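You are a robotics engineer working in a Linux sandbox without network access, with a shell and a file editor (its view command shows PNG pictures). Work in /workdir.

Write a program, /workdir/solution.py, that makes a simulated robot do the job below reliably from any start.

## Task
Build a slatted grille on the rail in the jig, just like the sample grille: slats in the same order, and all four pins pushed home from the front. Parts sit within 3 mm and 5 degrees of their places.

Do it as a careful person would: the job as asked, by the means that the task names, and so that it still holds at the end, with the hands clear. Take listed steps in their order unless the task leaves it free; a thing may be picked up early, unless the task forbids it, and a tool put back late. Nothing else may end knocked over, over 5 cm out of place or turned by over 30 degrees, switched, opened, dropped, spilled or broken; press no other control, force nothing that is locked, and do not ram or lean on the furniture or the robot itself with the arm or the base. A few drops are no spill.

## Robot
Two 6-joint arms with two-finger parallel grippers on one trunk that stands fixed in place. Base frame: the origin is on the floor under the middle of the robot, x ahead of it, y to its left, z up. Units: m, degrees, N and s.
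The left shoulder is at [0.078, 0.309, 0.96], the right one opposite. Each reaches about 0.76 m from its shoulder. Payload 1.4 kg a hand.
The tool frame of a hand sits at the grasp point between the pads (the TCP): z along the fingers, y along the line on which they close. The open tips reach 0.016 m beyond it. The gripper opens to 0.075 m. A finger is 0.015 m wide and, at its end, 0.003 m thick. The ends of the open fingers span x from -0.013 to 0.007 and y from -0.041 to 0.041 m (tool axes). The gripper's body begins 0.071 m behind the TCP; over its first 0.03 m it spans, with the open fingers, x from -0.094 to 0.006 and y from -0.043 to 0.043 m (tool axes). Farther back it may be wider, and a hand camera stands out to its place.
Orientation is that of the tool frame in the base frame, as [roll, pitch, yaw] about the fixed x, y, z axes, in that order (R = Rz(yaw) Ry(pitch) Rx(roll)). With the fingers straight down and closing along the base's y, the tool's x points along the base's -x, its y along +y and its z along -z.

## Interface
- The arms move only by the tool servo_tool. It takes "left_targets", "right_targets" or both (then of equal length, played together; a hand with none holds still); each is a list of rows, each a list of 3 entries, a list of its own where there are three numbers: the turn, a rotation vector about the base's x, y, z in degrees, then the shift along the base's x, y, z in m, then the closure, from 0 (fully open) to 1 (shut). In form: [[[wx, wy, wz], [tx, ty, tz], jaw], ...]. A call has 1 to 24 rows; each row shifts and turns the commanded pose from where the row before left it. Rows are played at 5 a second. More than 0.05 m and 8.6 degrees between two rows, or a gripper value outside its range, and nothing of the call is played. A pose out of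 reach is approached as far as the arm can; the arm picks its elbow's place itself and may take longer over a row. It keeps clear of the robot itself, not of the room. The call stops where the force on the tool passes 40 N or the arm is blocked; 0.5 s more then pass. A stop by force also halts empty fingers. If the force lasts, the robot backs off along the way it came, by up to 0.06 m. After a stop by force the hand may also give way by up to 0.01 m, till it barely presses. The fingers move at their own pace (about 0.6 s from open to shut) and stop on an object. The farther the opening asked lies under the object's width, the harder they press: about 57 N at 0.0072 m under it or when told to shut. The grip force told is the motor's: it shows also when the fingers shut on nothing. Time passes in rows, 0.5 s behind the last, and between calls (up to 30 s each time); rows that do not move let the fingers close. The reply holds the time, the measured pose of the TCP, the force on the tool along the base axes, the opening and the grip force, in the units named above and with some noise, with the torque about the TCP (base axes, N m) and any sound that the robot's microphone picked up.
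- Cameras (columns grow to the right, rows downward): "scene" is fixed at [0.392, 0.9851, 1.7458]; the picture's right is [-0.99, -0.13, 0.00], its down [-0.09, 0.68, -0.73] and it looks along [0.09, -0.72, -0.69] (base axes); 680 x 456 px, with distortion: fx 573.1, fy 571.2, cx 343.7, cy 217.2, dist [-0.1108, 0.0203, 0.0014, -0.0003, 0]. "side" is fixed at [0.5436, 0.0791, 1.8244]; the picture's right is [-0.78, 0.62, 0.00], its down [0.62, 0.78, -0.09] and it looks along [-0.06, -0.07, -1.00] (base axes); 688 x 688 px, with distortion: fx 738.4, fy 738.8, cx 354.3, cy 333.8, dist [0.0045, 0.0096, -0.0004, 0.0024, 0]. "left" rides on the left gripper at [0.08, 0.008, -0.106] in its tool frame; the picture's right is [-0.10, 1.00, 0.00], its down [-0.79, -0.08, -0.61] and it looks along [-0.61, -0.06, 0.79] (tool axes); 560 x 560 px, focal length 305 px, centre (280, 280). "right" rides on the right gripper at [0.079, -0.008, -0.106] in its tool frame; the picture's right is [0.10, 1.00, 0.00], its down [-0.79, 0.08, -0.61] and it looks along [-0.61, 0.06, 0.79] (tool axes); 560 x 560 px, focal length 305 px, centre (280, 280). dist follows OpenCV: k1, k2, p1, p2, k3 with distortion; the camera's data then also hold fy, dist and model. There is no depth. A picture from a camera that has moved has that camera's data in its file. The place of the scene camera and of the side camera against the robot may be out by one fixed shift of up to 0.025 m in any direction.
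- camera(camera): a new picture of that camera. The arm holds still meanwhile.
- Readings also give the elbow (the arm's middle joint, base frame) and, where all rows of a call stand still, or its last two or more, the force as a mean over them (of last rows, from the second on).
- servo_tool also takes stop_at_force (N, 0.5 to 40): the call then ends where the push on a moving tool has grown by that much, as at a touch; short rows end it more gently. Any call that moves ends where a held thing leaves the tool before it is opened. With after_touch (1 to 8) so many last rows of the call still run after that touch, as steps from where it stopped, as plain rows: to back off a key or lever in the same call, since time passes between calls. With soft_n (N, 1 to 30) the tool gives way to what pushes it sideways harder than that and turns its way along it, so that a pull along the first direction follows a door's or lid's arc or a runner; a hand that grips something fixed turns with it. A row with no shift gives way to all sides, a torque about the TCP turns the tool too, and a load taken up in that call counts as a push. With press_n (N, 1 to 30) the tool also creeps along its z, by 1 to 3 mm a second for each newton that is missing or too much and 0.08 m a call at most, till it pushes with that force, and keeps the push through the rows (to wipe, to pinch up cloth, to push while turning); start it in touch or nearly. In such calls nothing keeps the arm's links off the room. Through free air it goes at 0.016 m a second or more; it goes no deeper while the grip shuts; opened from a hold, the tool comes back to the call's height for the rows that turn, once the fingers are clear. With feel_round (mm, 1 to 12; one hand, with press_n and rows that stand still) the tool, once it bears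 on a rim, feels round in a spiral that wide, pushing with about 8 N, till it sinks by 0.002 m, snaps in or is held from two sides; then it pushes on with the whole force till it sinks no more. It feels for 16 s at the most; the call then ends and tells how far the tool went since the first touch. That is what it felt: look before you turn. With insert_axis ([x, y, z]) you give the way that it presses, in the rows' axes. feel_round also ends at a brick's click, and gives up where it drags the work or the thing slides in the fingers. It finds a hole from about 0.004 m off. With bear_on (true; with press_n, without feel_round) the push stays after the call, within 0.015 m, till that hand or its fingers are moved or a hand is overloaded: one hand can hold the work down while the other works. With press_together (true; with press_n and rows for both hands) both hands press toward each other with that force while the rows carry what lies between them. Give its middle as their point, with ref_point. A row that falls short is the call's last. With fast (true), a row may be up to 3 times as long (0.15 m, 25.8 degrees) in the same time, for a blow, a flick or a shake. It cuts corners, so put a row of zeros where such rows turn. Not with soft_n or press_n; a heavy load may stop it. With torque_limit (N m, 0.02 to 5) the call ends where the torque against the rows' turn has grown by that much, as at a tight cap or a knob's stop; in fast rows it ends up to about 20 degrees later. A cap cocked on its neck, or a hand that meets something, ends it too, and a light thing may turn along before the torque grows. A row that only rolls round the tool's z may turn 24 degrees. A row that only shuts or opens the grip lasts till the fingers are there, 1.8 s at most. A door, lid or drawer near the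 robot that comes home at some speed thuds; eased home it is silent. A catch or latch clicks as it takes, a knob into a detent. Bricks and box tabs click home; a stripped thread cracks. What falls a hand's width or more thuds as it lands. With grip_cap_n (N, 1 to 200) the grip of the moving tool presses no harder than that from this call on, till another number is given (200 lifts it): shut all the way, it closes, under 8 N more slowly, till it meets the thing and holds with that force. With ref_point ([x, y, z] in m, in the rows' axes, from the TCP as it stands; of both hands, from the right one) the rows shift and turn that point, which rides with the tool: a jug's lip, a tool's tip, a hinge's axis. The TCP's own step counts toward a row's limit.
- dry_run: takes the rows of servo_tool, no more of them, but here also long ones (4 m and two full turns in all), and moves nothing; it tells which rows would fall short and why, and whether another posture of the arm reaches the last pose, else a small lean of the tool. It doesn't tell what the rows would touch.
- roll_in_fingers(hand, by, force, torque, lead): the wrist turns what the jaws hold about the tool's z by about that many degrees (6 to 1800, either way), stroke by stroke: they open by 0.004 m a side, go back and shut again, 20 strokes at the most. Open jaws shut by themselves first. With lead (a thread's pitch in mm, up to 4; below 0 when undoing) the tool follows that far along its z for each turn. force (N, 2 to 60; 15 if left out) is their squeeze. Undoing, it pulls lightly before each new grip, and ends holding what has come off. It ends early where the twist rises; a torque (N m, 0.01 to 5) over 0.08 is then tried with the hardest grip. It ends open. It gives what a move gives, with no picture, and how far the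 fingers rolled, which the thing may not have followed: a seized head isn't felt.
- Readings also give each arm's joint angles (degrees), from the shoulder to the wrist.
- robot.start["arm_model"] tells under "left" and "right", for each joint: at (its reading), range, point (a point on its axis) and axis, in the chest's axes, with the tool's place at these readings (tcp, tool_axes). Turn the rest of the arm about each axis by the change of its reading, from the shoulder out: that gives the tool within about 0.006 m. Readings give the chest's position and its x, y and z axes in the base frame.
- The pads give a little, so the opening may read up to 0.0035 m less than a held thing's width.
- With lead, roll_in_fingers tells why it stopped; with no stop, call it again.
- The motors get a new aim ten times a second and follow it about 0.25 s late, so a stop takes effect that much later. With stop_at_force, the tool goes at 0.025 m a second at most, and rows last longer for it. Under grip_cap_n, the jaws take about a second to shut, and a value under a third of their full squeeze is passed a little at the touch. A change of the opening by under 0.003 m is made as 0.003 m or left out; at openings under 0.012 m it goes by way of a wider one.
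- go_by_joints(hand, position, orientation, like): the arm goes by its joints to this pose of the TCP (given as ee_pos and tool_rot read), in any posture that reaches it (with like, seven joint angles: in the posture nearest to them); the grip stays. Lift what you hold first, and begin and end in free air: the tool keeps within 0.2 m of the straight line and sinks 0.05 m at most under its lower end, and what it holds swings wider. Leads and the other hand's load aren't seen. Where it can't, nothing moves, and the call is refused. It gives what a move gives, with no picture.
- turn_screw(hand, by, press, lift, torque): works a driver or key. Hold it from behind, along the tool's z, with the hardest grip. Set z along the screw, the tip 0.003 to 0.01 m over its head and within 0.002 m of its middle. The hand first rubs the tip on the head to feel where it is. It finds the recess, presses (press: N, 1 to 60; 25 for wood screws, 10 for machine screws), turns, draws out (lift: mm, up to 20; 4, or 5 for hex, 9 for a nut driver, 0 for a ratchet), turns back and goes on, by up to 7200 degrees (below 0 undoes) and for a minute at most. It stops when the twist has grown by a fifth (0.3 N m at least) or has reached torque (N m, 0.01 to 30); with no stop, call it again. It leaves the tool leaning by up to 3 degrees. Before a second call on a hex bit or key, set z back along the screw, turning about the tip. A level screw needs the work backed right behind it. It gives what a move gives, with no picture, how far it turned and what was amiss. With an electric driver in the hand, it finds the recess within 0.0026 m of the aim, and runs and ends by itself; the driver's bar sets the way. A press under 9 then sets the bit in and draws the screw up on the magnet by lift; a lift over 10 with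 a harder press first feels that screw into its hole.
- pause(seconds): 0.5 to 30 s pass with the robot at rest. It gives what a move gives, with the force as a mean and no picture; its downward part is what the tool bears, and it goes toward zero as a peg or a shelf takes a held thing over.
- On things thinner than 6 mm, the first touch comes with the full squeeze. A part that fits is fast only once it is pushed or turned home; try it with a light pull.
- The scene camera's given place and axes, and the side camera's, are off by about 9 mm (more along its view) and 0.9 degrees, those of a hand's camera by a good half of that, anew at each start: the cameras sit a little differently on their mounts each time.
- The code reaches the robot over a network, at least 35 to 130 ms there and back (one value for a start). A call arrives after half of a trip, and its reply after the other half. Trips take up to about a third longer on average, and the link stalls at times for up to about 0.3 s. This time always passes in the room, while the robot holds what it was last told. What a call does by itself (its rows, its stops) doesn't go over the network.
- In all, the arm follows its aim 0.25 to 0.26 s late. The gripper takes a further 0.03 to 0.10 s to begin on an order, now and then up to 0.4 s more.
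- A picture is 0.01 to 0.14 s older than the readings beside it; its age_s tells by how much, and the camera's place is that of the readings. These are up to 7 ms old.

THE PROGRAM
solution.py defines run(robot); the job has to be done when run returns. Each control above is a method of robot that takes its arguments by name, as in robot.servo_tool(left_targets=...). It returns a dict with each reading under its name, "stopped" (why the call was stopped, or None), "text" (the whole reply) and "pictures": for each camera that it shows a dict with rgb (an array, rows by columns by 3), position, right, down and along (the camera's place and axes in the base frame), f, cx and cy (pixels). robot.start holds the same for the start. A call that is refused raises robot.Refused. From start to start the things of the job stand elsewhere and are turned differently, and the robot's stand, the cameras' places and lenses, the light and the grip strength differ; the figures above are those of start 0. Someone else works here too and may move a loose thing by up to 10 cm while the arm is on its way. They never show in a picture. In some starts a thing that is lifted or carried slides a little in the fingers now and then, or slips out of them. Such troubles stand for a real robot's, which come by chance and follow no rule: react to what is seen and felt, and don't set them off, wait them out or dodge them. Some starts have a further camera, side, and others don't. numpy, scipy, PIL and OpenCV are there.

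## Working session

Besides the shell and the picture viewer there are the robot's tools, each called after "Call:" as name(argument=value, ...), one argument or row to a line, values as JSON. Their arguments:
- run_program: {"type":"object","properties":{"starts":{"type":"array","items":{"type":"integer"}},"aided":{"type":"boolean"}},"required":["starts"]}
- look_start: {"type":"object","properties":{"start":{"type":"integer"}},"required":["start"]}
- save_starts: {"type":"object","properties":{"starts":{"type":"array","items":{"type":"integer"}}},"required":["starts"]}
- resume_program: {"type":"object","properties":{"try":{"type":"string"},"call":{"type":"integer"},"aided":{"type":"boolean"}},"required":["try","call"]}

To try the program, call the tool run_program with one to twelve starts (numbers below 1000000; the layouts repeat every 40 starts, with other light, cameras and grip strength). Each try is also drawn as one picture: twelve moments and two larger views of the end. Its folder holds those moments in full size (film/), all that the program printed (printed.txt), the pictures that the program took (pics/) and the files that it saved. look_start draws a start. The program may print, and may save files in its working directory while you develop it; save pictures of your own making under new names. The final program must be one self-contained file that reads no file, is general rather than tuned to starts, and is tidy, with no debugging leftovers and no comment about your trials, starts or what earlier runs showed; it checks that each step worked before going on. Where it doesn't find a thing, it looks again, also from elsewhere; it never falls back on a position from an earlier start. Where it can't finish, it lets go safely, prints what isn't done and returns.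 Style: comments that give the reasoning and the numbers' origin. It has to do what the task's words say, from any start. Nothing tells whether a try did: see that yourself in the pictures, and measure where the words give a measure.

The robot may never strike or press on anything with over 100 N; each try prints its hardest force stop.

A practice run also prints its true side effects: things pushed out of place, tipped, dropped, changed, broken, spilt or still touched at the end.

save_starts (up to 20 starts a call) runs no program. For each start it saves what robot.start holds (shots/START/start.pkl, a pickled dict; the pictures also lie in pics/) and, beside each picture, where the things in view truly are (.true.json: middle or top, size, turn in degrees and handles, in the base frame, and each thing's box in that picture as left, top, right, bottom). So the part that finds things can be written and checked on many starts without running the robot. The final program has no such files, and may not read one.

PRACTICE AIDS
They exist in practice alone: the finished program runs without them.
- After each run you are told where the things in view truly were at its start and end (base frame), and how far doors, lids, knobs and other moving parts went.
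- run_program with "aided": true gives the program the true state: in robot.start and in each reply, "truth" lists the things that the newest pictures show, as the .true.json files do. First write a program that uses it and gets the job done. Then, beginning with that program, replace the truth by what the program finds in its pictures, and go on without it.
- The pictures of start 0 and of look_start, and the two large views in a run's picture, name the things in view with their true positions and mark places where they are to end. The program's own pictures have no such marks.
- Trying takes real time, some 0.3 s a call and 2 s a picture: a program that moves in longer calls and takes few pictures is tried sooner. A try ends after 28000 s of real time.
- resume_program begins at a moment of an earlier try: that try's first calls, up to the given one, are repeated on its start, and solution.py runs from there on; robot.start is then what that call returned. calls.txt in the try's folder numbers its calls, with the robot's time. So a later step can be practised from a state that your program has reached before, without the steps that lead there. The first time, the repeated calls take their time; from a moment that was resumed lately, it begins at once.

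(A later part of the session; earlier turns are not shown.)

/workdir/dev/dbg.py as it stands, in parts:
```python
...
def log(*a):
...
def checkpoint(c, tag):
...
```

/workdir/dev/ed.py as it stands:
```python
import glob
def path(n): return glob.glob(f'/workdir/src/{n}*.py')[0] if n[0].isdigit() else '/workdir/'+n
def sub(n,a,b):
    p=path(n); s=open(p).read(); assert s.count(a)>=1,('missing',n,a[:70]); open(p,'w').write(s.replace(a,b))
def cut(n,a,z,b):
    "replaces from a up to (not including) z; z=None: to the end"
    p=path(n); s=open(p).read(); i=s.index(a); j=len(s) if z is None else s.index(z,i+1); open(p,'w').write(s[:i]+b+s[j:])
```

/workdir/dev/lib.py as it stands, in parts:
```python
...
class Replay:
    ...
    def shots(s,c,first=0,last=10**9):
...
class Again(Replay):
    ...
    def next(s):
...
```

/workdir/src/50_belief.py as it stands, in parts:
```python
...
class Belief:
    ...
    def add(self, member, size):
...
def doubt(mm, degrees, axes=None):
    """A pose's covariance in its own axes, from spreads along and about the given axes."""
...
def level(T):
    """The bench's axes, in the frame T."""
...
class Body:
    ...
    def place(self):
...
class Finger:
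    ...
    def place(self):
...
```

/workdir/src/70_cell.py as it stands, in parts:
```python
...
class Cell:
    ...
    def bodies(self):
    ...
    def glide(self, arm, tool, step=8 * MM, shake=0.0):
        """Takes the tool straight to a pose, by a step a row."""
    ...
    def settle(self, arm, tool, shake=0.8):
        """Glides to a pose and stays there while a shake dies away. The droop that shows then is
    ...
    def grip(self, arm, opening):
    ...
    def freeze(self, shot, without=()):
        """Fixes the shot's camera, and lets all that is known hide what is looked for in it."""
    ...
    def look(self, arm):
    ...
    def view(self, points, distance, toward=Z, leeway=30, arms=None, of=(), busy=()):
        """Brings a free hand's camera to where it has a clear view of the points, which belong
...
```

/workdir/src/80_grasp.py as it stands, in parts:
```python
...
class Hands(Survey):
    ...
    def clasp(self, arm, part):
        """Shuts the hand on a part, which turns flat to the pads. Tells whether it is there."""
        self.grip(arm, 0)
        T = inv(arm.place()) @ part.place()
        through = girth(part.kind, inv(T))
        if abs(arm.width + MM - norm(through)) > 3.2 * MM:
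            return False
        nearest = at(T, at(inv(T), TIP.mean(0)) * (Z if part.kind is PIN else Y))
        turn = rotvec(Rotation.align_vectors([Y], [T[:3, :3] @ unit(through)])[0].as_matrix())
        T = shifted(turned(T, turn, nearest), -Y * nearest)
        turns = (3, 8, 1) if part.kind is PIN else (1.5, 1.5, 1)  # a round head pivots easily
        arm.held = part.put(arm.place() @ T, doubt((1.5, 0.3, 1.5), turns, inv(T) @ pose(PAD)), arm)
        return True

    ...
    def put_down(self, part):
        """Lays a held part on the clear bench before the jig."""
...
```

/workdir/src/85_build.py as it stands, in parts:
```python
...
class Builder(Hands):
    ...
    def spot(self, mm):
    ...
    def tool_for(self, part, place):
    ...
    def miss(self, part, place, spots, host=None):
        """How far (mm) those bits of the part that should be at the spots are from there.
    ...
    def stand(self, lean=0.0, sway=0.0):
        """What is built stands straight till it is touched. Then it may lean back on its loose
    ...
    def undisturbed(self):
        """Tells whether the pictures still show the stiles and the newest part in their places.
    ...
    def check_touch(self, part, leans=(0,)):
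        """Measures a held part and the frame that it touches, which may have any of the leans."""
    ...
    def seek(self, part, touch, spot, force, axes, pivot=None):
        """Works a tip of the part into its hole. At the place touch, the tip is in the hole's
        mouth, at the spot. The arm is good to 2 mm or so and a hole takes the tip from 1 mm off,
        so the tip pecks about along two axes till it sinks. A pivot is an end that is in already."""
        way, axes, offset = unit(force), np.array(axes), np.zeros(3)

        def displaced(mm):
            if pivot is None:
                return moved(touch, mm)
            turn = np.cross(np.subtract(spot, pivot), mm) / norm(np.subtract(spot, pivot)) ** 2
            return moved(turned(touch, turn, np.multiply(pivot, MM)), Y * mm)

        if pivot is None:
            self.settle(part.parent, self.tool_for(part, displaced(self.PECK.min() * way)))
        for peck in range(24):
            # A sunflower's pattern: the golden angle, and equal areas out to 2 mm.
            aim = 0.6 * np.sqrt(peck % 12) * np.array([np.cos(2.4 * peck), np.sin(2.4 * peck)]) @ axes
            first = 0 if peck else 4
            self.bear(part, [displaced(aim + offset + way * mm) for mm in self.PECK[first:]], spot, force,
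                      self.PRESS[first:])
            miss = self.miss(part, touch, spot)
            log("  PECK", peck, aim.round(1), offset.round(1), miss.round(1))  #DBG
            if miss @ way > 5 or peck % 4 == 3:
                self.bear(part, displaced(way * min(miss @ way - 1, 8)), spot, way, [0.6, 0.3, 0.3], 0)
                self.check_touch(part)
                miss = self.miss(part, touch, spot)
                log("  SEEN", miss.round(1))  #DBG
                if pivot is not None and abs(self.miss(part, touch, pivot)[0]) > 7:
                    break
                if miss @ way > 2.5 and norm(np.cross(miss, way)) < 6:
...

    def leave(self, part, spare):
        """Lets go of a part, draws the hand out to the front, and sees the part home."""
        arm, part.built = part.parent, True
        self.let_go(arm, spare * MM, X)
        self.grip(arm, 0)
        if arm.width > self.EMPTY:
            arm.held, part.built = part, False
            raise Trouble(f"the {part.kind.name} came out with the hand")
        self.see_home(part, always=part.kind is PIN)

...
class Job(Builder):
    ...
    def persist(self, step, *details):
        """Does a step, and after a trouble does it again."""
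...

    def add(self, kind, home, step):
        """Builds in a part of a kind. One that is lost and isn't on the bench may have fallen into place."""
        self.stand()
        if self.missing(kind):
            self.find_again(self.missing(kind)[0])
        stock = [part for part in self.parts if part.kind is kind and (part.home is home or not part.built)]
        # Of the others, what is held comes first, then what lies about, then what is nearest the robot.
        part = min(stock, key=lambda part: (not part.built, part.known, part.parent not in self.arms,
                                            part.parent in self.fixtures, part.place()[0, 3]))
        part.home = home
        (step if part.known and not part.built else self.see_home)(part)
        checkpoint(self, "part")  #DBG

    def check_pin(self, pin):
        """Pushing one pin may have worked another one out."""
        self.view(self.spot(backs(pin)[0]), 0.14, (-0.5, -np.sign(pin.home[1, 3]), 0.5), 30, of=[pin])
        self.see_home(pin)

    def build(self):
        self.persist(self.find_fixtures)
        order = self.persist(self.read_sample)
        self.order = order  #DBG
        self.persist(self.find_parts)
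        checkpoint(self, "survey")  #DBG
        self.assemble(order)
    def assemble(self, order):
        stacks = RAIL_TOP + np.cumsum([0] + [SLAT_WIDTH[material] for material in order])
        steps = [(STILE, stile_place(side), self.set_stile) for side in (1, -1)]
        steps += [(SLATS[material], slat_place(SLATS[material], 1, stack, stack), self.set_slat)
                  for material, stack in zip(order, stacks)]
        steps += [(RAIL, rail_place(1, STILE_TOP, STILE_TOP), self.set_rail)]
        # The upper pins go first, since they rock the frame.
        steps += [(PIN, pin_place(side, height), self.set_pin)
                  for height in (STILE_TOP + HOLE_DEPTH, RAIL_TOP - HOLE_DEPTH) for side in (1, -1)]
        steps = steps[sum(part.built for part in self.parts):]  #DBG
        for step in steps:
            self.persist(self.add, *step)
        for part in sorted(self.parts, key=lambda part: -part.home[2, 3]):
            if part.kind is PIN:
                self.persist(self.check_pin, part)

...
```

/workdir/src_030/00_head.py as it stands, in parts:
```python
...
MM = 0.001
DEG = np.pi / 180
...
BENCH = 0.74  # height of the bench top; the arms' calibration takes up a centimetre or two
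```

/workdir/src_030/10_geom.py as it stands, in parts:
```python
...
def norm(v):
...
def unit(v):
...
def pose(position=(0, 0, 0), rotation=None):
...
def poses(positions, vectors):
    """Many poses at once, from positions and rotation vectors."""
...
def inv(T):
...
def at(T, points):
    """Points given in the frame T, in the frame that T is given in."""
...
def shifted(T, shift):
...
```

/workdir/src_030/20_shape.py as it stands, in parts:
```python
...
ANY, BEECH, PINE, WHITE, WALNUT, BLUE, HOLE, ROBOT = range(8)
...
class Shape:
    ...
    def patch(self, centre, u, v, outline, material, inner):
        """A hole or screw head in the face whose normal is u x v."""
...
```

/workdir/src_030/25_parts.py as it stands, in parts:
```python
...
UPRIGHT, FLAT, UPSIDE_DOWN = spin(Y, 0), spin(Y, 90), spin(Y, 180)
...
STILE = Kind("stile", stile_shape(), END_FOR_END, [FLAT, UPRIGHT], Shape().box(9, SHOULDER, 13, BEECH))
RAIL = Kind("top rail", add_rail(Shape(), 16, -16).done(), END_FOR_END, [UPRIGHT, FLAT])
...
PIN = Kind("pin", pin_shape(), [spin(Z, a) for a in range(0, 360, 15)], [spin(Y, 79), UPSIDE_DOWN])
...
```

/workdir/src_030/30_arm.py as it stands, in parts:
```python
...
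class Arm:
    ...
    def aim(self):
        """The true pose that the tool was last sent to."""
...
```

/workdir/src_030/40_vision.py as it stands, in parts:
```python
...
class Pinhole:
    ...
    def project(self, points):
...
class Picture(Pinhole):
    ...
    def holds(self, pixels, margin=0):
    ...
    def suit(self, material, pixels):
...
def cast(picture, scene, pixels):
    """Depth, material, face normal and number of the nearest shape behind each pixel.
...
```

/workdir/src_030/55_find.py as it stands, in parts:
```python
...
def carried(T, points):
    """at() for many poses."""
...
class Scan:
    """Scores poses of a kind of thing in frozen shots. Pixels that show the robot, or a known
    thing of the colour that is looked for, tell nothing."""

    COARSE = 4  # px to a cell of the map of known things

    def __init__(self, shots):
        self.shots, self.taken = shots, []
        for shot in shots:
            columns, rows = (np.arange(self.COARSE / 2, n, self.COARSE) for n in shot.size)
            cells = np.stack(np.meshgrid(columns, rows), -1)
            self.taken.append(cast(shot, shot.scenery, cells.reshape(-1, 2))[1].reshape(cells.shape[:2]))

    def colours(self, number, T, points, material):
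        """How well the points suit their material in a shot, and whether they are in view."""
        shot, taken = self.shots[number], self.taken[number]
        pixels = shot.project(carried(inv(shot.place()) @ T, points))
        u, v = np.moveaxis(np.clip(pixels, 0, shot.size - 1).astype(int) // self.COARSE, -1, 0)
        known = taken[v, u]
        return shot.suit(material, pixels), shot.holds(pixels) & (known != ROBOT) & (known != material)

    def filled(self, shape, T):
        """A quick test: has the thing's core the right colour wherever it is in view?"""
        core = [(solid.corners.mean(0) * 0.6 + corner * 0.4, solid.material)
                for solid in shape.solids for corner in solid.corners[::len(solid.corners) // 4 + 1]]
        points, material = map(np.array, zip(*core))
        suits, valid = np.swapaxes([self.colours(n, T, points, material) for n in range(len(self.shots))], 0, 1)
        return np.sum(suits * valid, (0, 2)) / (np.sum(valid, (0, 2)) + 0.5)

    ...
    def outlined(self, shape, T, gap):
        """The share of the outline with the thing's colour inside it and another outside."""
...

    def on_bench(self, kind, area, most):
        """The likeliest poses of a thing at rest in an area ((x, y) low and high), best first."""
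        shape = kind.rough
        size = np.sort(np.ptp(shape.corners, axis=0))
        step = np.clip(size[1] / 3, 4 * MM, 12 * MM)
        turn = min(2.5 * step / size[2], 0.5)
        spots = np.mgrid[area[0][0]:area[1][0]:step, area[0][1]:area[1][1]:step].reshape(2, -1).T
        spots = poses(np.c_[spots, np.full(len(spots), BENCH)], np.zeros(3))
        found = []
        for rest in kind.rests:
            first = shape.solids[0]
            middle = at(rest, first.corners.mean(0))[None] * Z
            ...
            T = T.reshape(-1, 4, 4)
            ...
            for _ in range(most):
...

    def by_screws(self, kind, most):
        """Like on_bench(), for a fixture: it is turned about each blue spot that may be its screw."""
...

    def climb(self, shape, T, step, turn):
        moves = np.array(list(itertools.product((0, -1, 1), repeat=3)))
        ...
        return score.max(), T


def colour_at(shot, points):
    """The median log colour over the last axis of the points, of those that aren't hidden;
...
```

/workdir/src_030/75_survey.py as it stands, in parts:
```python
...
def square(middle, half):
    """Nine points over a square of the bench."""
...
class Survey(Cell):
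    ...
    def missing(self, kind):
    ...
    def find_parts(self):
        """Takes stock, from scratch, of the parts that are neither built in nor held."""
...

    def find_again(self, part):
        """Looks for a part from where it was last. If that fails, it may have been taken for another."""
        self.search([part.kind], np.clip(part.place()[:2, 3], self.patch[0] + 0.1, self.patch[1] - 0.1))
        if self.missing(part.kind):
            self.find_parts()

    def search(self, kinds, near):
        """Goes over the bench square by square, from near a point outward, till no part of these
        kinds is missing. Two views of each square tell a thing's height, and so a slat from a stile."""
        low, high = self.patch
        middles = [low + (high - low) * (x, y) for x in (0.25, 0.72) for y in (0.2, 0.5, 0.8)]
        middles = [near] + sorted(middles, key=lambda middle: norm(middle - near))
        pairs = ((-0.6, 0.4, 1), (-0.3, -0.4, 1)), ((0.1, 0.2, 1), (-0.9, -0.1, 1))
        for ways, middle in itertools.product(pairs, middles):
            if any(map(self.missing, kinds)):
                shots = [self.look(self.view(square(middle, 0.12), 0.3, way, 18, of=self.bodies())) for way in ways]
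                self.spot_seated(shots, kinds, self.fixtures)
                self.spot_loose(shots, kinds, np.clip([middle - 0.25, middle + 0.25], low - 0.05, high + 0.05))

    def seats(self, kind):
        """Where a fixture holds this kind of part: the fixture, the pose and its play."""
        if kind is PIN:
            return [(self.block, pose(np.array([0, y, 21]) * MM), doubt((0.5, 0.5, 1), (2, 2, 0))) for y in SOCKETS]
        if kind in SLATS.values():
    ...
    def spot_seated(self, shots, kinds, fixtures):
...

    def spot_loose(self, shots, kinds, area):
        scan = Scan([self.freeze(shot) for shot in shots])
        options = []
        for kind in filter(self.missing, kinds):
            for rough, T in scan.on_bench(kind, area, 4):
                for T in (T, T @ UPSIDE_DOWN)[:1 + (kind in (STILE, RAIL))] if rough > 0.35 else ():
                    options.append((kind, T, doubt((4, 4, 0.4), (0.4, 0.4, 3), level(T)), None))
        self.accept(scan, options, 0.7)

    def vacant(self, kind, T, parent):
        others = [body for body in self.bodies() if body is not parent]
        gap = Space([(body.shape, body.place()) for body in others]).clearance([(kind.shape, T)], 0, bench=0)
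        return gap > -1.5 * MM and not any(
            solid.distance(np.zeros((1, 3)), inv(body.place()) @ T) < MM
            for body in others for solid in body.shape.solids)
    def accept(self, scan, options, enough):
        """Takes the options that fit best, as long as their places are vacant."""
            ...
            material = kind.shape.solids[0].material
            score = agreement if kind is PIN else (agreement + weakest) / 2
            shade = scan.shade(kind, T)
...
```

```bash
cd /workdir && cat > /tmp/e.py <<'EOF'
from ed import *
# --- job loop
cut('85','    def add(self, kind, home, step):','    def check_pin(self','''    def add(self, kind, home, step):
        """Builds in a part of a kind. One that is lost and isn't on the bench may have fallen into place."""
        if self.missing(kind):
            self.find_again(self.missing(kind)[0])
        stock = [part for part in self.parts if part.kind is kind and (part.home is home or not part.built)]
        # Of the others, what is held or lies about comes first, and then what is nearest the robot.
        part = min(stock, key=lambda part: (not part.built, part.known, part.parent in self.fixtures,
                                            part.home is not home, part.place()[0, 3]))
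        for arm in self.arms:
            if arm.held and arm.held is not part:
                self.put_down(arm.held)
        part.home = home
        (step if part.known and not part.built else self.see_home)(part)
        checkpoint(self, "part")  #DBG

    def advance(self, steps):
        """Does the last of the steps, and first any earlier one whose part has come out again."""
        self.undisturbed()
        for kind, home, step in steps:
            if home is steps[-1][1] or not any(part.built and part.home is home for part in self.parts):
                self.stand()
                self.add(kind, home, step)

''')
sub('85','''        steps = steps[sum(part.built for part in self.parts):]  #DBG
        for step in steps:
            self.persist(self.add, *step)
''','''        for p, s in itertools.product(self.parts, steps): p.home = s[1] if p.home is not None and np.allclose(p.home, s[1]) else p.home  #DBG
        skip = sum(part.built for part in self.parts)  #DBG
        for done in range(len(steps)):
            if done < skip: continue  #DBG
            self.persist(self.advance, steps[:done + 1])
''')
# --- leave
cut('85','    def leave(self, part, spare):','        self.grip(arm, 0)\n        if arm.width > self.EMPTY','''    def leave(self, part, spare):
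        """Lets go of a part, draws the hand out to the front, and sees the part home. The loose frame
        leans after a finger that rubs on it, so the hand first stops bearing down, and goes well clear."""
        arm = part.parent
        arm.held, part.built = None, True
        self.grip(arm, arm.width + spare * MM)
        self.glide(arm, shifted(arm.aim(), Z * max(0, (arm.place() - arm.aim())[2, 3] + MM)), MM, 0.3)
        self.glide(arm, shifted(arm.aim(), -X * (self.HOVER + 0.05 * part.home[2, 3])), 5 * MM, 0.3)
''')
# --- seek relative to the stile
sub('85','''        so the tip pecks about along two axes till it sinks. A pivot is an end that is in already."""
        way, axes, offset = unit(force), np.array(axes), np.zeros(3)

        def displaced(mm):
''','''        so the tip pecks about along two axes till it sinks. A pivot is an end that is in already."""
        way, axes, offset = unit(force), np.array(axes), np.zeros(3)
        stile = next((body for body in self.parts
                      if body.built and body.kind is STILE and body.home[1, 3] * spot[1] > 0), None)

        def displaced(mm):
            if stile:  # its top sways
                mm = mm + self.miss(stile, stile.home, spot) * (1, 1, 0)
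''')
sub('85','''            self.settle(part.parent, self.tool_for(part, displaced(self.PECK.min() * way)))
''','''            self.settle(part.parent, self.tool_for(part, displaced(self.PECK.min() * way)))
            self.check_touch(part)
            log("  AIM", self.miss(part, touch, spot).round(1), self.miss(part, touch, spot, stile).round(1))  #DBG
            self.settle(part.parent, self.tool_for(part, displaced(self.PECK.min() * way)))
''')
sub('85','''            miss = self.miss(part, touch, spot)
            log("  PECK"''','''            miss = self.miss(part, touch, spot, stile)
            log("  PECK"''')
sub('85','''                miss = self.miss(part, touch, spot)
                log("  SEEN", miss.round(1))  #DBG''','''                miss = self.miss(part, touch, spot, stile)
                log("  SEEN", self.miss(part, touch, spot).round(1), miss.round(1))  #DBG''')
# --- finder
sub('55','''    """Scores poses of a kind of thing in frozen shots. Pixels that show the robot, or a known
    thing of the colour that is looked for, tell nothing."""
''','''    """Scores poses of a kind of thing in frozen shots. Pixels tell nothing where they show the
    robot, a known thing of the colour that is looked for, or one that is well in front."""
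''')
sub('55','''            self.taken.append(cast(shot, shot.scenery, cells.reshape(-1, 2))[1].reshape(cells.shape[:2]))
''','''            self.taken.append([a.reshape(cells.shape[:2]) for a in cast(shot, shot.scenery, cells.reshape(-1, 2))[:2]])
''')
cut('55','        shot, taken = self.shots[number], self.taken[number]','    def filled(','''        shot, (depth, stuff) = self.shots[number], self.taken[number]
        seen = carried(inv(shot.place()) @ T, points)
        pixels = shot.project(seen)
        u, v = np.moveaxis(np.clip(pixels, 0, shot.size - 1).astype(int) // self.COARSE, -1, 0)
        known, clear = stuff[v, u], depth[v, u] > seen[..., 2] - 0.02
        return shot.suit(material, pixels), shot.holds(pixels) & clear & (known != ROBOT) & (known != material)

''')
sub('55','''        """The likeliest poses of a thing at rest in an area ((x, y) low and high), best first."""''',
'''        """The likeliest poses of a thing that lies level in an area ((x, y) low and high), best first."""''')
sub('55','''        spots = poses(np.c_[spots, np.full(len(spots), BENCH)], np.zeros(3))
''','''        spots = poses(self.ground(np.c_[spots, np.full(len(spots), BENCH)]), np.zeros(3))
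''')
sub('55','''    def on_bench(self''','''    def ground(self, spots):
        """Lifts spots of the bench onto the known things there, as seen from far above."""
        shot, height = self.shots[0], 1000
        back = inv(pose(Z * height) @ UPSIDE_DOWN)
        scene = [(shape, back @ shot.place() @ T) for shape, T in shot.scenery[len(shot.robot):]]
        depth = cast(Pinhole(), scene, Pinhole().project(at(back, spots)))[0]
        return np.c_[spots[:, :2], np.maximum(spots[:, 2], height - depth)]

    def on_bench(self''')
sub('55','''    def by_screws(self''','''    def aslant(self, kind, area, most):
        """Like on_bench(), for a bar that leans on something. It is laid through pairs of the
        points of space that have its colour from all sides."""
        shape, step, random = kind.rough, 6 * MM, np.random.default_rng(0)
        (x0, y0), (x1, y1) = area
        points = np.mgrid[x0:x1:step, y0:y1:step, BENCH + step:BENCH + 0.32:step].reshape(3, -1).T
        suits, valid = np.swapaxes([self.colours(n, UPRIGHT[None], points, shape.solids[0].material)
                                    for n in range(len(self.shots))], 0, 1)[:, :, 0]
        evidence = np.sum(valid * np.log(0.1 + 1.9 * suits), 0)
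        points = points[np.argsort(-evidence)[:min(np.sum(evidence > 0.9), 2000)]]
        if len(points) < 10:
            return []
        a, b = random.choice(points, (2, 30000)) + random.uniform(-step / 2, step / 2, (2, 30000, 3))
        along = unit(b - a)
        across = unit(np.cross(along, random.normal(size=a.shape)))
        T = poses(a + along * random.uniform(0, kind.half[1], (len(a), 1)), np.zeros(3))
        T[:, :3, :3] = np.stack([across, along, np.cross(across, along)], -1)
        T = T[np.argsort(-self.filled(shape, T))[:8000]]
        score, found = np.hstack([self.outlined(shape, batch, step) for batch in np.array_split(T, 8)]), []
        while len(found) < most and score.max() > 0.2:
            best = T[score.argmax()]
            score[np.linalg.norm(T[:, :3, 3] - best[:3, 3], axis=1) < 0.02] = 0
            for scale in np.geomspace(1, 0.15, 10):
                moves = scale * random.normal(size=(2, 300, 3)) * np.linspace(0, 1, 300)[:, None]
                value, best = self.best(shape, best @ poses(moves[0] * (4, 12, 4) * MM, moves[1] * (3, 25, 3) * DEG), step)
            found.append((value, best))
        return found

    def by_screws(self''')
cut('55','    def climb(self','def colour_at(','''    def best(self, shape, tries, gap):
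        score = (self.outlined(shape, tries, gap) + self.outlined(shape, tries, gap / 2.5)) / 2
        return score.max(), tries[score.argmax()]

    def climb(self, shape, T, step, turn):
        moves = np.array(list(itertools.product((0, -1, 1), repeat=3)))
        for scale in (0.5, 0.5, 0.5, 0.25, 0.25, 0.12):
            tries = poses(T[:3, 3] + moves * (1, 1, 0) * step * scale, moves * Z * turn * scale)
            score, T = self.best(shape, tries @ pose(rotation=T[:3, :3]), step)
        return score, T


''')
EOF
PYTHONPATH=dev:/tmp:. python3 /tmp/e.py; ./lg 030_start126 130 | head -50; ./lg 030_start129 130 | sed -n 10,50p; cat dev/dbg.py | head -80
```

```text
[26] sample None 0
[28] sample [3, 1, 4, 1, 3, 1, 3, 1, 4, 1, 3] 0.489939
[30] sample [3, 1, 4, 1, 3, 1, 3, 1, 4, 1, 3] 0.48410904
[54] PICK stile left 1.4 [ -5.8   1.4   0.  -64.8  75.9 -75.9] [ -21.  -57.  107.   37.   -8. -103.]
[56]   confirm stile 0.19 0.17 [ 0.2 -2.8 -3.   1.7 -1.2  0.4]
[56] TROUBLE the stile is not where it was take_up>pick>hover_over>lose
[60] PICK stile right 2.1 [ -5.9   8.6   0.  -73.3  62.6 -62.6] [ 50. -32.  54.  61.   4. -30.]
[73]   SURPRISE 0.82 [0.98]
[77]   PECK 0 [0. 0. 0.] [0. 0. 0.] [-1.8 -0.9 -9.4]
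[80]   SEEN [ 0.   0.  -7.4]
[82]   SINK 1 [[-0.1, -0.7, -0.3]]
[87]   PROUD stile 0.91 [[-0.0, -0.2, 0.1]]
[87] SET stile
[87] PICK stile left 2.6 [-5.1 20.  -0.  69.3 69.3 69.3] [-36. -34.  60.  63.   1.  45.]
[102]   PECK 0 [0. 0. 0.] [0. 0. 0.] [-1.8  0.4 -9.8]
[105]   SEEN [  0.5   0.4 -11.1]
[107]   SINK 1 [[0.7, 0.3, 1.7]]
[112]   SURPRISE 0.64 [0.77 0.77 0.77 0.77 0.77]
[112]   PROUD stile 0.91 [[8.1, -0.8, 0.5]]
[114]   PROUD stile 0.9 [[-0.3, -0.6, -1.1]]
[114] SET stile
[114] PICK white slat left 2.0 [  0.4  49.5  14.6 110.4 110.4 -29.6] [-56. -35.  60.  37. -15.  32.]
[122] PASS 4.9 [0.42 0.05 0.79] [-0.8  0.5 -0.2] [ 1.  -0.2  0. ] 1 [-18. -60. 119.  -9. -42.  -6.] [ 40. -53. 114. -27.  -3.  74.
[139]   SURPRISE 0.62 [0.92 0.59 0.95 0.97 0.93]
[143]   PECK 0 [0. 0. 0.] [0. 0. 0.] [ -2.5  -3.5 -33.1]
[146]   SEEN [ -0.4  -1.1 -12.3]
[149]   PECK 0 [0. 0. 0.] [0. 0. 0.] [ -1.5  -1.4 -14. ]
[152]   SURPRISE 0.66 [0.7  0.7  0.7  0.71 0.71]
[152]   SEEN [  0.8  -0.9 -11.1]
[155]   SINK 1 [[-1.3, -0.1, 0.7], [-1.3, -0.1, -0.3]]
[158] TROUBLE the white slat came out with the hand persist>add>set_slat>leave
[163]   SURPRISE 0.49 [0.78 0.61 0.43 0.33 0.61]
[163]   confirm white slat 0.4 0.78 [ 6.9 -3.5 -0.2 -1.1  2.2 17.7]
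[173]   PECK 0 [0. 0. 0.] [0. 0. 0.] [ -4.4  -3.2 -32.2]
[176]   SEEN [ -1.4  -1.1 -14.9]
[179]   PECK 0 [0. 0. 0.] [0. 0. 0.] [ -1.   -0.5 -19.5]
[182]   SEEN [  0.8  -0.3 -10.9]
[185]   SINK 1 [[-1.0, 3.1, 0.8], [0.3, 3.2, 0.5]]
[190]   PROUD white slat 0.93 [[0.0, -0.0, 0.4], [-0.1, -0.0, -0.1]]
[190] SET white slat
[190] PICK beech slat left 0.7 [  0.  -45.    9.2 127.3 127.3   0. ] [-10. -65. 115.  39.   1.  81.]
[196] PASS 4.9 [0.41 0.05 0.84] [-0.8 -0.1 -0.6] [ 1.  -0.2  0. ] 13 [-27. -74. 113.  -0.  -9. -28.] [ 33. -54. 114. -35.  32.  32
[215]   SURPRISE 0.56 [0.82 0.78 0.82 0.79 0.63]
[215]   SURPRISE 0.76 [0.84 0.84 0.84 0.84 0.84]
[220]   PECK 0 [0. 0. 0.] [0. 0. 0.] [ -1.4  -3.4 -29.2]
[223]   SEEN [  1.8  -2.9 -11.1]
[226]   PECK 0 [0. 0. 0.] [0. 0. 0.] [ -0.7  -1.5 -14.4]
[229]   SEEN [-0.  -2.4 -9.9]
[232]   SINK 1 [[2.2, -0.9, 0.6], [1.6, -0.9, 0.0]]
[235] TROUBLE the beech slat came out with the hand persist>add>set_slat>leave
[80] SET stile
[80] PICK stile left 2.0 [-5.1 -0.   0.  69.3 69.3 69.3] [-36. -33.  58.  64.  -0.  36.]
[91]   SURPRISE 0.82 [0.94]
[94]   PECK 0 [0. 0. 0.] [0. 0. 0.] [-0.2  1.7 -1.8]
[95]   PECK 1 [-0.4  0.4  0. ] [ 0.1 -0.9  0. ] [-0.2  1.8 -1.8]
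[96]   PECK 2 [ 0.1 -0.8  0. ] [-0.1 -1.5  0. ] [-0.9  0.  -2.5]
[97]   PECK 3 [0.6 0.8 0. ] [ 0.4 -2.   0. ] [ 0.5  0.8 -1.8]
[100]   SEEN [-2.   0.2  0. ]
[101]   PECK 4 [-1.2 -0.2  0. ] [ 0.4 -2.   0. ] [-1.7  0.2 -2.4]
[102]   PECK 5 [ 1.1 -0.7  0. ] [ 0.7 -2.2  0. ] [  0.7   0.5 -10.3]
[105]   SEEN [-0.3  0.6 -9.2]
[107]   SINK 1 [[1.1, 0.2, -0.3]]
[112]   PROUD stile 0.93 [[-0.4, 0.2, 0.2]]
[112] SET stile
[112] PICK white slat right 0.7 [   0.2   45.    12.8  127.3 -127.3    0. ] [ 27. -64. 111.  38.   0. -59.]
[119] PASS 11.2 [0.39 0.12 0.79] [-0.9  0.3 -0.3] [1. 0. 0.] 0 [  64.  -48.  109.  -26.   -6. -100.] [-11. -50.  89.  45. -43.  10
[136]   SURPRISE 0.66 [0.73 0.69 0.37 0.69 0.74]
[140]   PECK 0 [0. 0. 0.] [0. 0. 0.] [ -0.3   1.7 -19.2]
[143]   SEEN [ -2.5  -0.1 -13.5]
[146]   PECK 0 [0. 0. 0.] [0. 0. 0.] [ -0.2   1.7 -14.1]
[149]   confirm white slat 0.65 0.65 [-0.2 -2.8 -0.3 -0.1 -0.2 -0.1]
[149]   SEEN [ -0.9   2.7 -13.3]
[152]   SINK 1 [[2.8, -0.5, 1.6], [1.9, -0.5, 2.0]]
[156]   SURPRISE 0.72 [0.75 0.76 0.76 0.76 0.76]
[157]   confirm white slat 0.71 0.93 [ 3.1 -1.7 -0.1 -0.5 -0.7 -3.6]
[157]   PROUD white slat 0.94 [[6.8, -1.8, -0.5], [0.8, -1.6, 0.3]]
[159]   PROUD white slat 0.87 [[0.5, -0.1, 2.4], [-0.3, -0.1, 0.7]]
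[159] PUSH left 6.3 [ 0.55  0.12 -0.82] [-37. -45.  66.  43.  25.  63.]
[164]   PUSHED [-3.5  2.4 -7.2]
[168]   confirm white slat 0.0 0.27 [ 0.5  2.  11.2  5.8  0.3 -2.7]
[168]   PROUD white slat 0.0 [[-0.0, -0.0, 1.0], [0.0, 0.0, 1.0]]
[170]   confirm white slat 0.68 0.76 [ 2.  -0.3 -1.   1.  -1.9  0.9]
[170]   PROUD white slat 0.68 [[0.8, -0.1, 3.4], [-0.5, -0.1, 1.4]]
[170] PUSH left 5.0 [ 0.52  0.03 -0.85] [-35. -47.  68.  42.  19.  62.]
[171] TROUBLE the left arm was stopped on its way leave>see_home>push>travel
[174]   confirm white slat 0.35 0.44 [ 1.1 -0.   5.8 -1.1 -0.4 -3.6]
[174]   PROUD white slat 0.35 [[1.0, -0.0, 3.8], [0.4, -0.0, 3.6]]
[175] TROUBLE the left arm was stopped on its way see_home>proud>view>travel
[177]   confirm white slat 0.65 0.89 [ 4.  -0.8 -1.3 -0.6 -0.8 -2.5]
[177]   PROUD white slat 0.91 [[6.6, -0.9, 0.2], [1.1, -0.7, -0.1]]
[179]   confirm white slat 0.7 0.83 [0.9 0.7 1.1 0.5 3.8 0.3]


# ---- development helpers
import pickle, time, os, traceback
np.set_printoptions(precision=4, suppress=True, linewidth=200)
_LOG = [None]; CALLS = [0]; _T0 = time.time()
def log(*a):
    if _LOG[0] is None: _LOG[0] = open('out.txt', 'w')
    print(f'[{CALLS[0]}]', *a, file=_LOG[0], flush=True)
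def mmdeg(t): return np.r_[t[:3] / MM, t[3:] / DEG].round(1)
def log_move(r, arm, n):
    T = arm.read_pose(r)
    log(' mv', arm.name[0], n, f"t={r['time_s']:.0f}", 'err', ((T - arm.command)[:3, 3] / MM).round(1), 'J', ((arm.q - arm.angles(arm.command)) / DEG * 100).round().astype(int),
        'F', r[arm.name + '_wrist_force'], 'w', round(arm.width / MM, 1), r[arm.name + '_grasp_force'], r['stopped'] or '', [l[:150] for l in r['text'].splitlines() if not l.startswith(('time_s', 'left_', 'right_', 'chest')) and 'joints allow' not in l] or '')
def draw(shot, name):
    E, off, _, tr = shot.debug; sc = 2
    im = cv2.resize(np.ascontiguousarray(np.asarray(shot.raw, np.uint8)[:, :, ::-1]), None, fx=sc, fy=sc, interpolation=cv2.INTER_CUBIC)
    for u, t in zip(E.pixel + off[:, None] * E.across, tr):
        cv2.circle(im, tuple(int(k) for k in np.clip(((u + .5) * sc - .5) * 16, -1e6, 1e6).round()), 14, (0, 255, 0) if t > .4 else (255, 0, 255), -1, cv2.LINE_AA, 4)
    cv2.imwrite(name, im[::-1, ::-1], [cv2.IMWRITE_JPEG_QUALITY, 80])
def log_shot(c, shot, fit):
    nm = lambda t: ''.join(w[:2] for w in t.kind.name.split()) if hasattr(t, 'kind') else 'F'
    new = shot.place(); ch = fit.change; fit.undo(); old = shot.place(); fit.apply(ch); F = pose([0, 0, .15])
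    log(' pic', shot.arm.name[0], 'cam', mmdeg(twist_between(old @ F, new @ F)), ' '.join(f'{nm(t)}:{shot.agreement[t]:.2f}' for t in shot.seen if shot.seen[t] > 3))
    draw(shot, f'o{CALLS[0]:04d}.jpg'); __import__('gc').collect()
class Counted:
    def __init__(s, robot): s.robot = robot; s.start = robot.start; s.Refused = robot.Refused; s.rec = []
    def __getattr__(s, name):
        def call(**k):
            CALLS[0] += 1; r = getattr(s.robot, name)(**k)
            s.rec.append((CALLS[0], name, k, {a: ({n: {x: y for x, y in p.items() if x != 'rgb'} for n, p in b.items()} if a == 'pictures' else b) for a, b in r.items()}))
            if r.get('truth'): s.truth = r['truth']
            return r
        return call
def checkpoint(c, tag):
    "what resume() needs; the parents are kept as numbers"
    M = c.belief.members; num = lambda m: None if m is None else M.index(m)
    st = [{k: (num(v) if k in ('parent', 'held') else v) for k, v in vars(m).items() if k not in ('belief', 'kind', 'shape')} for m in M]
    extra = {k: v for k, v in vars(c).items() if k in ('order', 'done')}
    pickle.dump((st, c.belief.cov, extra), open(f'cp{CALLS[0]}.pkl', 'wb')); log('CHECKPOINT', tag)
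def resume(cls, robot, run, n):
    robot.start = pickle.load(open(f'/workdir/runs/{run}/rec.pkl', 'rb'))[0]; c = cls(robot)
    st, c.belief.cov, extra = pickle.load(open(f'/workdir/runs/{run}/cp{n}.pkl', 'rb')); M = c.belief.members
    for m, d in zip(M, st): vars(m).update({k: (None if v is None else M[v]) if k in ('parent', 'held') else v for k, v in d.items()})
    for a in c.arms: a.opening = float(a.opening)
    vars(c).update(extra); CALLS[0] = n
    for r in c.racks: r.shape = BARE_RACK
    c.fence_in(); return c
def dev(main):
    def run(robot):
        robot = Counted(robot)
        try: main(robot)
        except Exception: log(traceback.format_exc()); print(traceback.format_exc()[-120:])
        log('real', round(time.time() - _T0), 'cpu', round(time.process_time()), 'MB', __import__('resource').getrusage(0).ru_maxrss // 1000, 'began', time.strftime('%H:%M', time.gmtime(_T0)))
        pickle.dump((robot.start, robot.rec), open('rec.pkl', 'wb'))
    return run
def check(c, truth):
    "compare with the true places (after removing the common shift)"
    D = []
    for t in truth:
        k = [b for b in c.bodies() if b.kind.name.split()[-1] == t['name'].split()[-1] and ('slat' not in t['name'] or b.kind.name == t['name'])]
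        D.append(min([b.place()[:3, 3] - t['centre'] for b in k] or [np.ones(3)], key=norm))
    D = np.array(D)[:, :2]; m = np.median(D, 0)
    return (m / MM).round(1), [(t['name'], (d / MM).round()) for t, d in zip(truth, D - m) if norm(d) > 6 * MM]
def pins(c): return [(t['centre'], t.get('tilt')) for t in getattr(c.robot, '__dict__', {}).get('truth', []) if 'pin' in t['name'] or 'top' in t['name']]
```

```bash
cd /workdir && cat > /tmp/e.py <<'EOF'
from ed import *
cut('75','    def find_again(self','    def seats(self','''    def find_again(self, part):
        """Looks for a part from where it was last. If that fails, it may have been taken for another."""
        near = np.clip(part.place()[:2, 3], self.patch[0] + 0.1, self.patch[1] - 0.1)
        self.search([part.kind], near, 0.4 if part.kind is STILE else 0.3)  # a stile may still stand up
        if self.missing(part.kind):
            self.find_parts()

    def search(self, kinds, near, distance=0.3):
        """Goes over the bench square by square, from near a point outward, till no part of these
        kinds is missing. Two views of a square tell a thing's height, and so a slat from a stile.
        Two more also show what leans on something."""
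        low, high = self.patch
        middles = [low + (high - low) * (x, y) for x in (0.25, 0.72) for y in (0.2, 0.5, 0.8)]
        others = [(middle, []) for middle in sorted(middles, key=lambda middle: norm(middle - near))]
        ways = (-0.6, 0.4, 1), (-0.3, -0.4, 1), (0.1, 0.2, 1), (-0.9, -0.1, 1)
        for middle, shots in [(near, [])] * 2 + others * 2:
            if any(map(self.missing, kinds)):
                shots += [self.look(self.view(square(middle, 0.12), distance, way, 18, of=self.bodies()))
                          for way in ways[len(shots):][:2]]
                self.spot_seated(shots, kinds, self.fixtures)
                self.spot_loose(shots, kinds, np.clip([middle - 0.25, middle + 0.25], low - 0.05, high + 0.05))

''')
cut('75','    def spot_loose(self','    def vacant(self','''    def spot_loose(self, shots, kinds, area):
        scan = Scan([self.freeze(shot) for shot in shots])
        options = []
        for kind in filter(self.missing, kinds):
            # The outline doesn't tell where a stile's groove or the rail's mortises are.
            rolls = [UPRIGHT] + [UPSIDE_DOWN, FLAT, inv(FLAT)] * (kind in (STILE, RAIL))
            for rough, T in scan.on_bench(kind, area, 4):
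                options += [(kind, T @ roll, doubt((4, 4, 0.4), (0.4, 0.4, 3), level(T @ roll)), None)
                            for roll in rolls[:2] if rough > 0.35]
            for rough, T in scan.aslant(kind, area, 3) if len(shots) > 2 and kind is not PIN else ():
                options += [(kind, T @ roll, doubt((2, 6, 2), (1.5, 10, 1.5)), None) for roll in rolls if rough > 0.35]
        self.accept(scan, options, 0.7)

''')
sub('75','''            score = agreement if kind is PIN else (agreement + weakest) / 2''','''            score = agreement if parent is self.block else (agreement + weakest) / 2''')
EOF
PYTHONPATH=dev:/tmp:. python3 /tmp/e.py; ls runs/030_start126/cp* runs/030_start129/cp* runs/030_start125/cp* | tr '\n' ' ' | sed 's/runs\/030_start//g'; echo; grep -E ' pic ' runs/030_start126/out.txt | sed -n 28,48p | cut -c1-170; grep -E ' pic ' runs/030_start129/out.txt | sed -n 26,46p | cut -c1-170; grep -E 'opt pin|part pin' runs/030_start125/out.txt | tail -12;  grep -hE 'opt pin' runs/0[12]*/out.txt | awk -F'[][]' '$2>100' | head -20
```

```text
125/cp104.pkl 125/cp1049.pkl 125/cp153.pkl 125/cp200.pkl 125/cp248.pkl 125/cp293.pkl 125/cp338.pkl 125/cp385.pkl 125/cp436.pkl 125/cp482.pkl 125/cp52.pkl 125/cp528.pkl 125/cp575.pkl 125/cp625.pkl 125/cp678.pkl 125/cp764.pkl 125/cp78.pkl 125/cp801.pkl 125/cp844.pkl 125/cp919.pkl 125/cp991.pkl 126/cp114.pkl 126/cp158.pkl 126/cp190.pkl 126/cp235.pkl 126/cp264.pkl 126/cp338.pkl 126/cp54.pkl 126/cp56.pkl 126/cp87.pkl 129/cp112.pkl 129/cp171.pkl 129/cp175.pkl 129/cp203.pkl 129/cp256.pkl 129/cp301.pkl 129/cp355.pkl 129/cp362.pkl 129/cp494.pkl 129/cp53.pkl 129/cp593.pkl 129/cp627.pkl 129/cp80.pkl 
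[56]  pic l cam [-0.9 -1.1 -1.   0.1 -0.1  0.1] F:0.92 F:0.99 ji:0.95 sagr:1.00 pibl:0.94 st:0.19 st:0.98 pi:0.99 pi:0.94
[58]  pic l cam [-0.7 -0.7 -0.5  0.1 -0.1 -0.1] F:0.95 F:0.94 ji:0.92 ra:0.88 ra:0.87 pibl:0.81 st:0.93 tora:0.99 besl:1.00 besl:1.00 besl:0.99 besl:1.00 besl:1.00 whsl:0
[60]  pic r cam [-0.2  0.7 -0.3  0.  -0.   0.2] F:0.98 F:1.00 ji:0.94 sagr:0.97 ra:0.81 ra:0.90 st:0.98 tora:0.98 besl:0.99 besl:1.00 besl:0.93 besl:0.87 besl:0.92 whsl:0
[63]  pic r cam [-0.6 -2.3 -0.8  0.2 -0.1  0.3] F:0.80 F:0.93 ji:0.97 st:1.00 st:0.96
[69]  pic r cam [-0.2 -0.9 -0.2  0.1 -0.   0.1] F:0.97 F:0.98 ji:0.98 st:1.00 st:0.97
[73]  pic r cam [-1.5 -0.3  2.9 -0.2  0.1  0.1] F:1.00 F:1.00 ji:0.99 sagr:1.00 st:0.96
[73]  pic l cam [ 0.1  1.1 -0.4 -0.1 -0.1 -0.1] F:0.85 F:0.97 ji:0.96 sagr:0.96 ra:0.94 pibl:0.93 st:0.84 besl:1.00 besl:1.00 besl:0.95 pi:0.99 pi:1.00 pi:1.00 pi:1.00
[80]  pic r cam [ 0.8  0.9 -0.4 -0.   0.1  0.1] F:0.98 F:1.00 ji:0.92 sagr:1.00 st:0.94
[80]  pic l cam [-0.   0.4 -0.3 -0.  -0.  -0. ] F:0.81 F:1.00 ji:0.93 sagr:0.94 ra:0.92 pibl:0.92 st:0.85 tora:1.00 besl:1.00 besl:0.98 besl:0.96 pi:0.98 pi:1.00 pi:0.99 
[86]  pic l cam [-0.   0.3 -0.1 -0.  -0.  -0. ] F:0.76 F:0.97 ji:0.90 sagr:0.95 ra:0.92 pibl:0.94 st:0.93 tora:1.00 besl:1.00 besl:0.98 besl:0.99 pi:0.98 pi:1.00 pi:1.00 
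[87]  pic r cam [-1.1 -0.8  0.8 -0.  -0.1 -0. ] F:0.99 F:0.96 ji:0.90 sagr:0.98 st:0.86
[90]  pic l cam [-0.5  0.1  0.6 -0.1  0.  -0.1] F:1.00 F:1.00 ji:0.94 st:0.96 tora:1.00
[94]  pic l cam [-0.7  0.1  0.7 -0.  -0.1 -0. ] F:0.99 F:1.00 ji:0.97 st:0.92 tora:1.00
[98]  pic l cam [ 0.5 -0.5  0.2  0.  -0.   0.1] F:1.00 F:1.00 ji:1.00 sagr:1.00 st:0.84 st:0.96
[98]  pic r cam [ 0.7  0.6 -0.6 -0.1  0.1 -0. ] F:1.00 F:1.00 ji:0.94 sagr:0.87 st:0.89 st:0.94 tora:0.98
[105]  pic l cam [-0.1 -0.1 -0.1 -0.  -0.1  0.1] F:0.97 F:1.00 ji:0.74 sagr:1.00 st:0.92
[105]  pic r cam [ 0.3  0.3 -0.2 -0.  -0.   0. ] F:1.00 F:1.00 ji:0.95 sagr:0.88 pibl:0.51 st:0.92 st:0.97 tora:1.00 pi:0.89 pi:1.00 pi:0.90
[111]  pic l cam [ 0.2 -0.4  0.2  0.   0.   0. ] F:1.00 F:0.94 ji:0.84 sagr:0.66 st:0.01 st:0.84
[112]  pic r cam [ 0.2 -0.2 -0.3 -0.  -0.   0. ] F:1.00 F:1.00 ji:0.78 sagr:0.88 pibl:0.38 st:0.20 st:0.96 tora:0.99 pi:1.00 pi:1.00 pi:1.00
[114]  pic l cam [-0.7 -2.7 -0.2  0.3 -0.1  0.1] F:0.96 F:0.93 st:0.90
[117]  pic l cam [ 0.8 -0.7 -0.9  0.1  0.1  0. ] F:0.95 F:0.97 ra:0.91 whsl:0.97 whsl:0.97 whsl:0.97 whsl:0.98 wasl:0.97 wasl:0.91
[51]  pic r cam [ 2.  -1.3 -1.   0.1  0.2 -0.2] F:0.96 F:1.00 ji:0.88 sagr:0.97 ra:0.91 wasl:0.70
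[53]  pic r cam [-1.7 -2.   0.3 -0.1 -0.1 -0.2] F:0.93 F:0.96 ji:0.89 ra:0.91 st:0.93 st:0.96 whsl:1.00 whsl:0.99 whsl:1.00 whsl:1.00 wasl:0.99 wasl:0.81
[56]  pic r cam [ 0.  -1.3 -0.9  0.  -0.   0.2] F:0.96 F:0.96 ji:0.96 ra:0.94 pibl:0.99 st:1.00 st:0.95
[60]  pic r cam [ 0.5  0.5  0.4 -0.   0.1 -0. ] F:0.73 F:0.93 ji:1.00 ra:0.94 pibl:1.00 st:1.00 st:0.95 besl:0.84
[66]  pic r cam [ 2.   0.4 -0.9  0.   0.2  0.1] F:0.94 F:0.98 ji:0.62 sagr:1.00 st:0.99
[66]  pic l cam [-0.6 -0.3 -1.   0.  -0.  -0. ] F:0.99 F:0.96 ji:0.95 sagr:0.98 ra:0.93 pibl:0.94 st:0.92 st:0.94 besl:1.00 besl:0.94 besl:1.00 besl:1.00 pi:0.85 pi:0.98 
[73]  pic r cam [ 0.8  0.3 -0.5  0.   0.1  0. ] F:1.00 F:0.98 ji:0.92 sagr:0.98 st:0.97
[73]  pic l cam [-0.3 -0.1 -0.5  0.   0.  -0. ] F:0.98 F:0.96 ji:0.95 sagr:0.99 ra:0.93 pibl:0.95 st:0.94 st:0.91 besl:1.00 besl:0.96 besl:1.00 besl:1.00 pi:0.87 pi:1.00 
[79]  pic l cam [-0.2 -0.2 -0.4  0.   0.   0. ] F:1.00 F:0.96 ji:0.95 sagr:0.98 ra:0.91 pibl:0.95 st:0.97 st:0.95 besl:1.00 besl:0.95 besl:1.00 besl:1.00 pi:0.88 pi:1.00 
[80]  pic r cam [-0.9 -1.1  0.9  0.  -0.1 -0.1] F:0.96 F:0.97 ji:0.91 sagr:1.00 st:0.71
[83]  pic l cam [-0.1 -2.2  0.6  0.2 -0.1 -0.4] F:0.90 F:1.00 ji:0.88 st:1.00 tora:0.98
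[87]  pic l cam [-0.4 -0.6  0.4  0.1 -0.1 -0.1] F:0.97 F:1.00 ji:0.86 st:0.99 tora:0.99
[91]  pic l cam [ 1.5 -0.1  2.3  0.  -0.1 -0. ] F:0.97 F:1.00 ji:0.75 sagr:1.00 st:1.00 st:0.98
[91]  pic r cam [-0.6 -0.4 -0.8 -0.1 -0.1 -0. ] F:1.00 F:0.95 ji:0.88 sagr:1.00 ra:0.84 st:0.88 tora:0.99 whsl:1.00 whsl:0.64 wasl:0.93 wasl:0.94
[100]  pic l cam [-0.   0.4 -0.1 -0.   0.  -0. ] F:0.97 F:1.00 ji:0.67 sagr:0.98 st:0.97
[100]  pic r cam [-0.1  0.3  0.3 -0.1 -0.1  0. ] F:1.00 F:0.97 ji:0.90 sagr:0.66 ra:0.85 st:0.90 tora:0.95 whsl:1.00 whsl:0.70 wasl:0.89 wasl:0.93
[105]  pic l cam [ 0.5 -0.1  0.5  0.  -0.   0. ] F:0.96 F:1.00 ji:0.80 sagr:0.98 st:0.97
[105]  pic r cam [-0.   0.2  0.3 -0.  -0.  -0. ] F:1.00 F:0.96 ji:0.86 sagr:0.77 ra:0.83 st:0.88 tora:0.96 whsl:1.00 whsl:0.65 wasl:0.93 wasl:0.92
[111]  pic l cam [ 0.  -0.1  0.4 -0.   0.  -0. ] F:0.98 F:0.95 ji:0.75 sagr:0.96 st:0.21 st:0.99
[112]  pic r cam [ 0.1  0.1  0.1 -0.  -0.   0. ] F:0.96 F:0.98 ji:0.84 sagr:0.76 ra:0.82 st:0.92 tora:0.99 whsl:1.00 whsl:0.63 wasl:0.89 wasl:0.92
[115]  pic r cam [-0.2 -0.9 -0.6  0.  -0.1  0.1] F:0.99 F:1.00 ji:0.82 ra:0.88 whsl:0.97 whsl:0.98 whsl:0.97 whsl:0.97 wasl:0.99
[32]   opt pin [ 0.88  0.93  0.87 -0.51] [0.671 0.31  0.761]
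[32]   opt pin [ 0.88  0.93  0.87 -0.51] [0.671 0.31  0.761]
[32]   opt pin [ 0.85  0.93  0.78 -0.44] [0.671 0.355 0.761]
[32] part pin 0.88 [0.671 0.31  0.761]
[32] part pin 0.88 [0.671 0.265 0.761]
[32] part pin 0.85 [0.671 0.355 0.761]
[32] part pin 0.83 [0.67  0.221 0.761]
[1004]   opt pin [ 0.6   0.6   0.14 -1.1 ] [0.925 0.18  0.749]
[1008]   opt pin [ 0.59  0.72  0.2  -0.35] [ 0.614 -0.387  0.749]
[1008]   opt pin [ 0.62  0.73  0.14 -0.38] [ 0.616 -0.389  0.746]
[1049]   opt pin [ 0.72  0.72  0.26 -0.6 ] [0.677 0.05  0.749]
[1049] part pin 0.72 [0.677 0.05  0.749]
[752]   opt pin [ 0.38  0.48  0.   -0.4 ] [0.568 0.322 0.761]
[752]   opt pin [ 0.39  0.49  0.   -0.4 ] [0.568 0.321 0.761]
[752]   opt pin [ 0.63  0.7   0.   -0.47] [0.295 0.331 0.746]
[761]   opt pin [ 0.57  0.64  0.   -0.45] [0.553 0.347 0.746]
[761]   opt pin [ 0.58  0.58  0.   -0.6 ] [0.237 0.229 0.749]
[765]   opt pin [ 0.63  0.63  0.   -0.61] [ 0.682 -0.282  0.746]
[765]   opt pin [ 0.59  0.69  0.   -0.4 ] [0.545 0.125 0.749]
[785]   opt pin [ 0.76  0.86  0.   -0.4 ] [0.757 0.153 0.747]
[785]   opt pin [ 0.63  0.63  0.56 -0.99] [0.538 0.519 0.749]
[785]   opt pin [ 0.63  0.63  0.56 -0.99] [0.538 0.519 0.749]
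[721]   opt pin [ 0.93  0.95  0.88 -0.56] [0.655 0.368 0.759]
[721]   opt pin [ 0.94  0.96  0.88 -0.56] [0.655 0.368 0.759]
[797]   opt pin [ 0.9   0.94  0.87 -0.51] [0.656 0.279 0.76 ]
[797]   opt pin [ 0.9   0.95  0.87 -0.51] [0.656 0.279 0.76 ]
[804]   opt pin [ 0.89  0.94  0.64 -0.5 ] [0.656 0.278 0.76 ]
[804]   opt pin [ 0.88  0.94  0.64 -0.47] [0.656 0.279 0.76 ]
[816]   opt pin [ 0.94  0.96  0.9  -0.56] [0.656 0.279 0.761]
[816]   opt pin [ 0.94  0.96  0.9  -0.56] [0.656 0.279 0.761]
[822]   opt pin [ 0.88  0.93  0.84 -0.51] [0.656 0.279 0.761]
[822]   opt pin [ 0.87  0.92  0.78 -0.49] [0.656 0.278 0.761]
```

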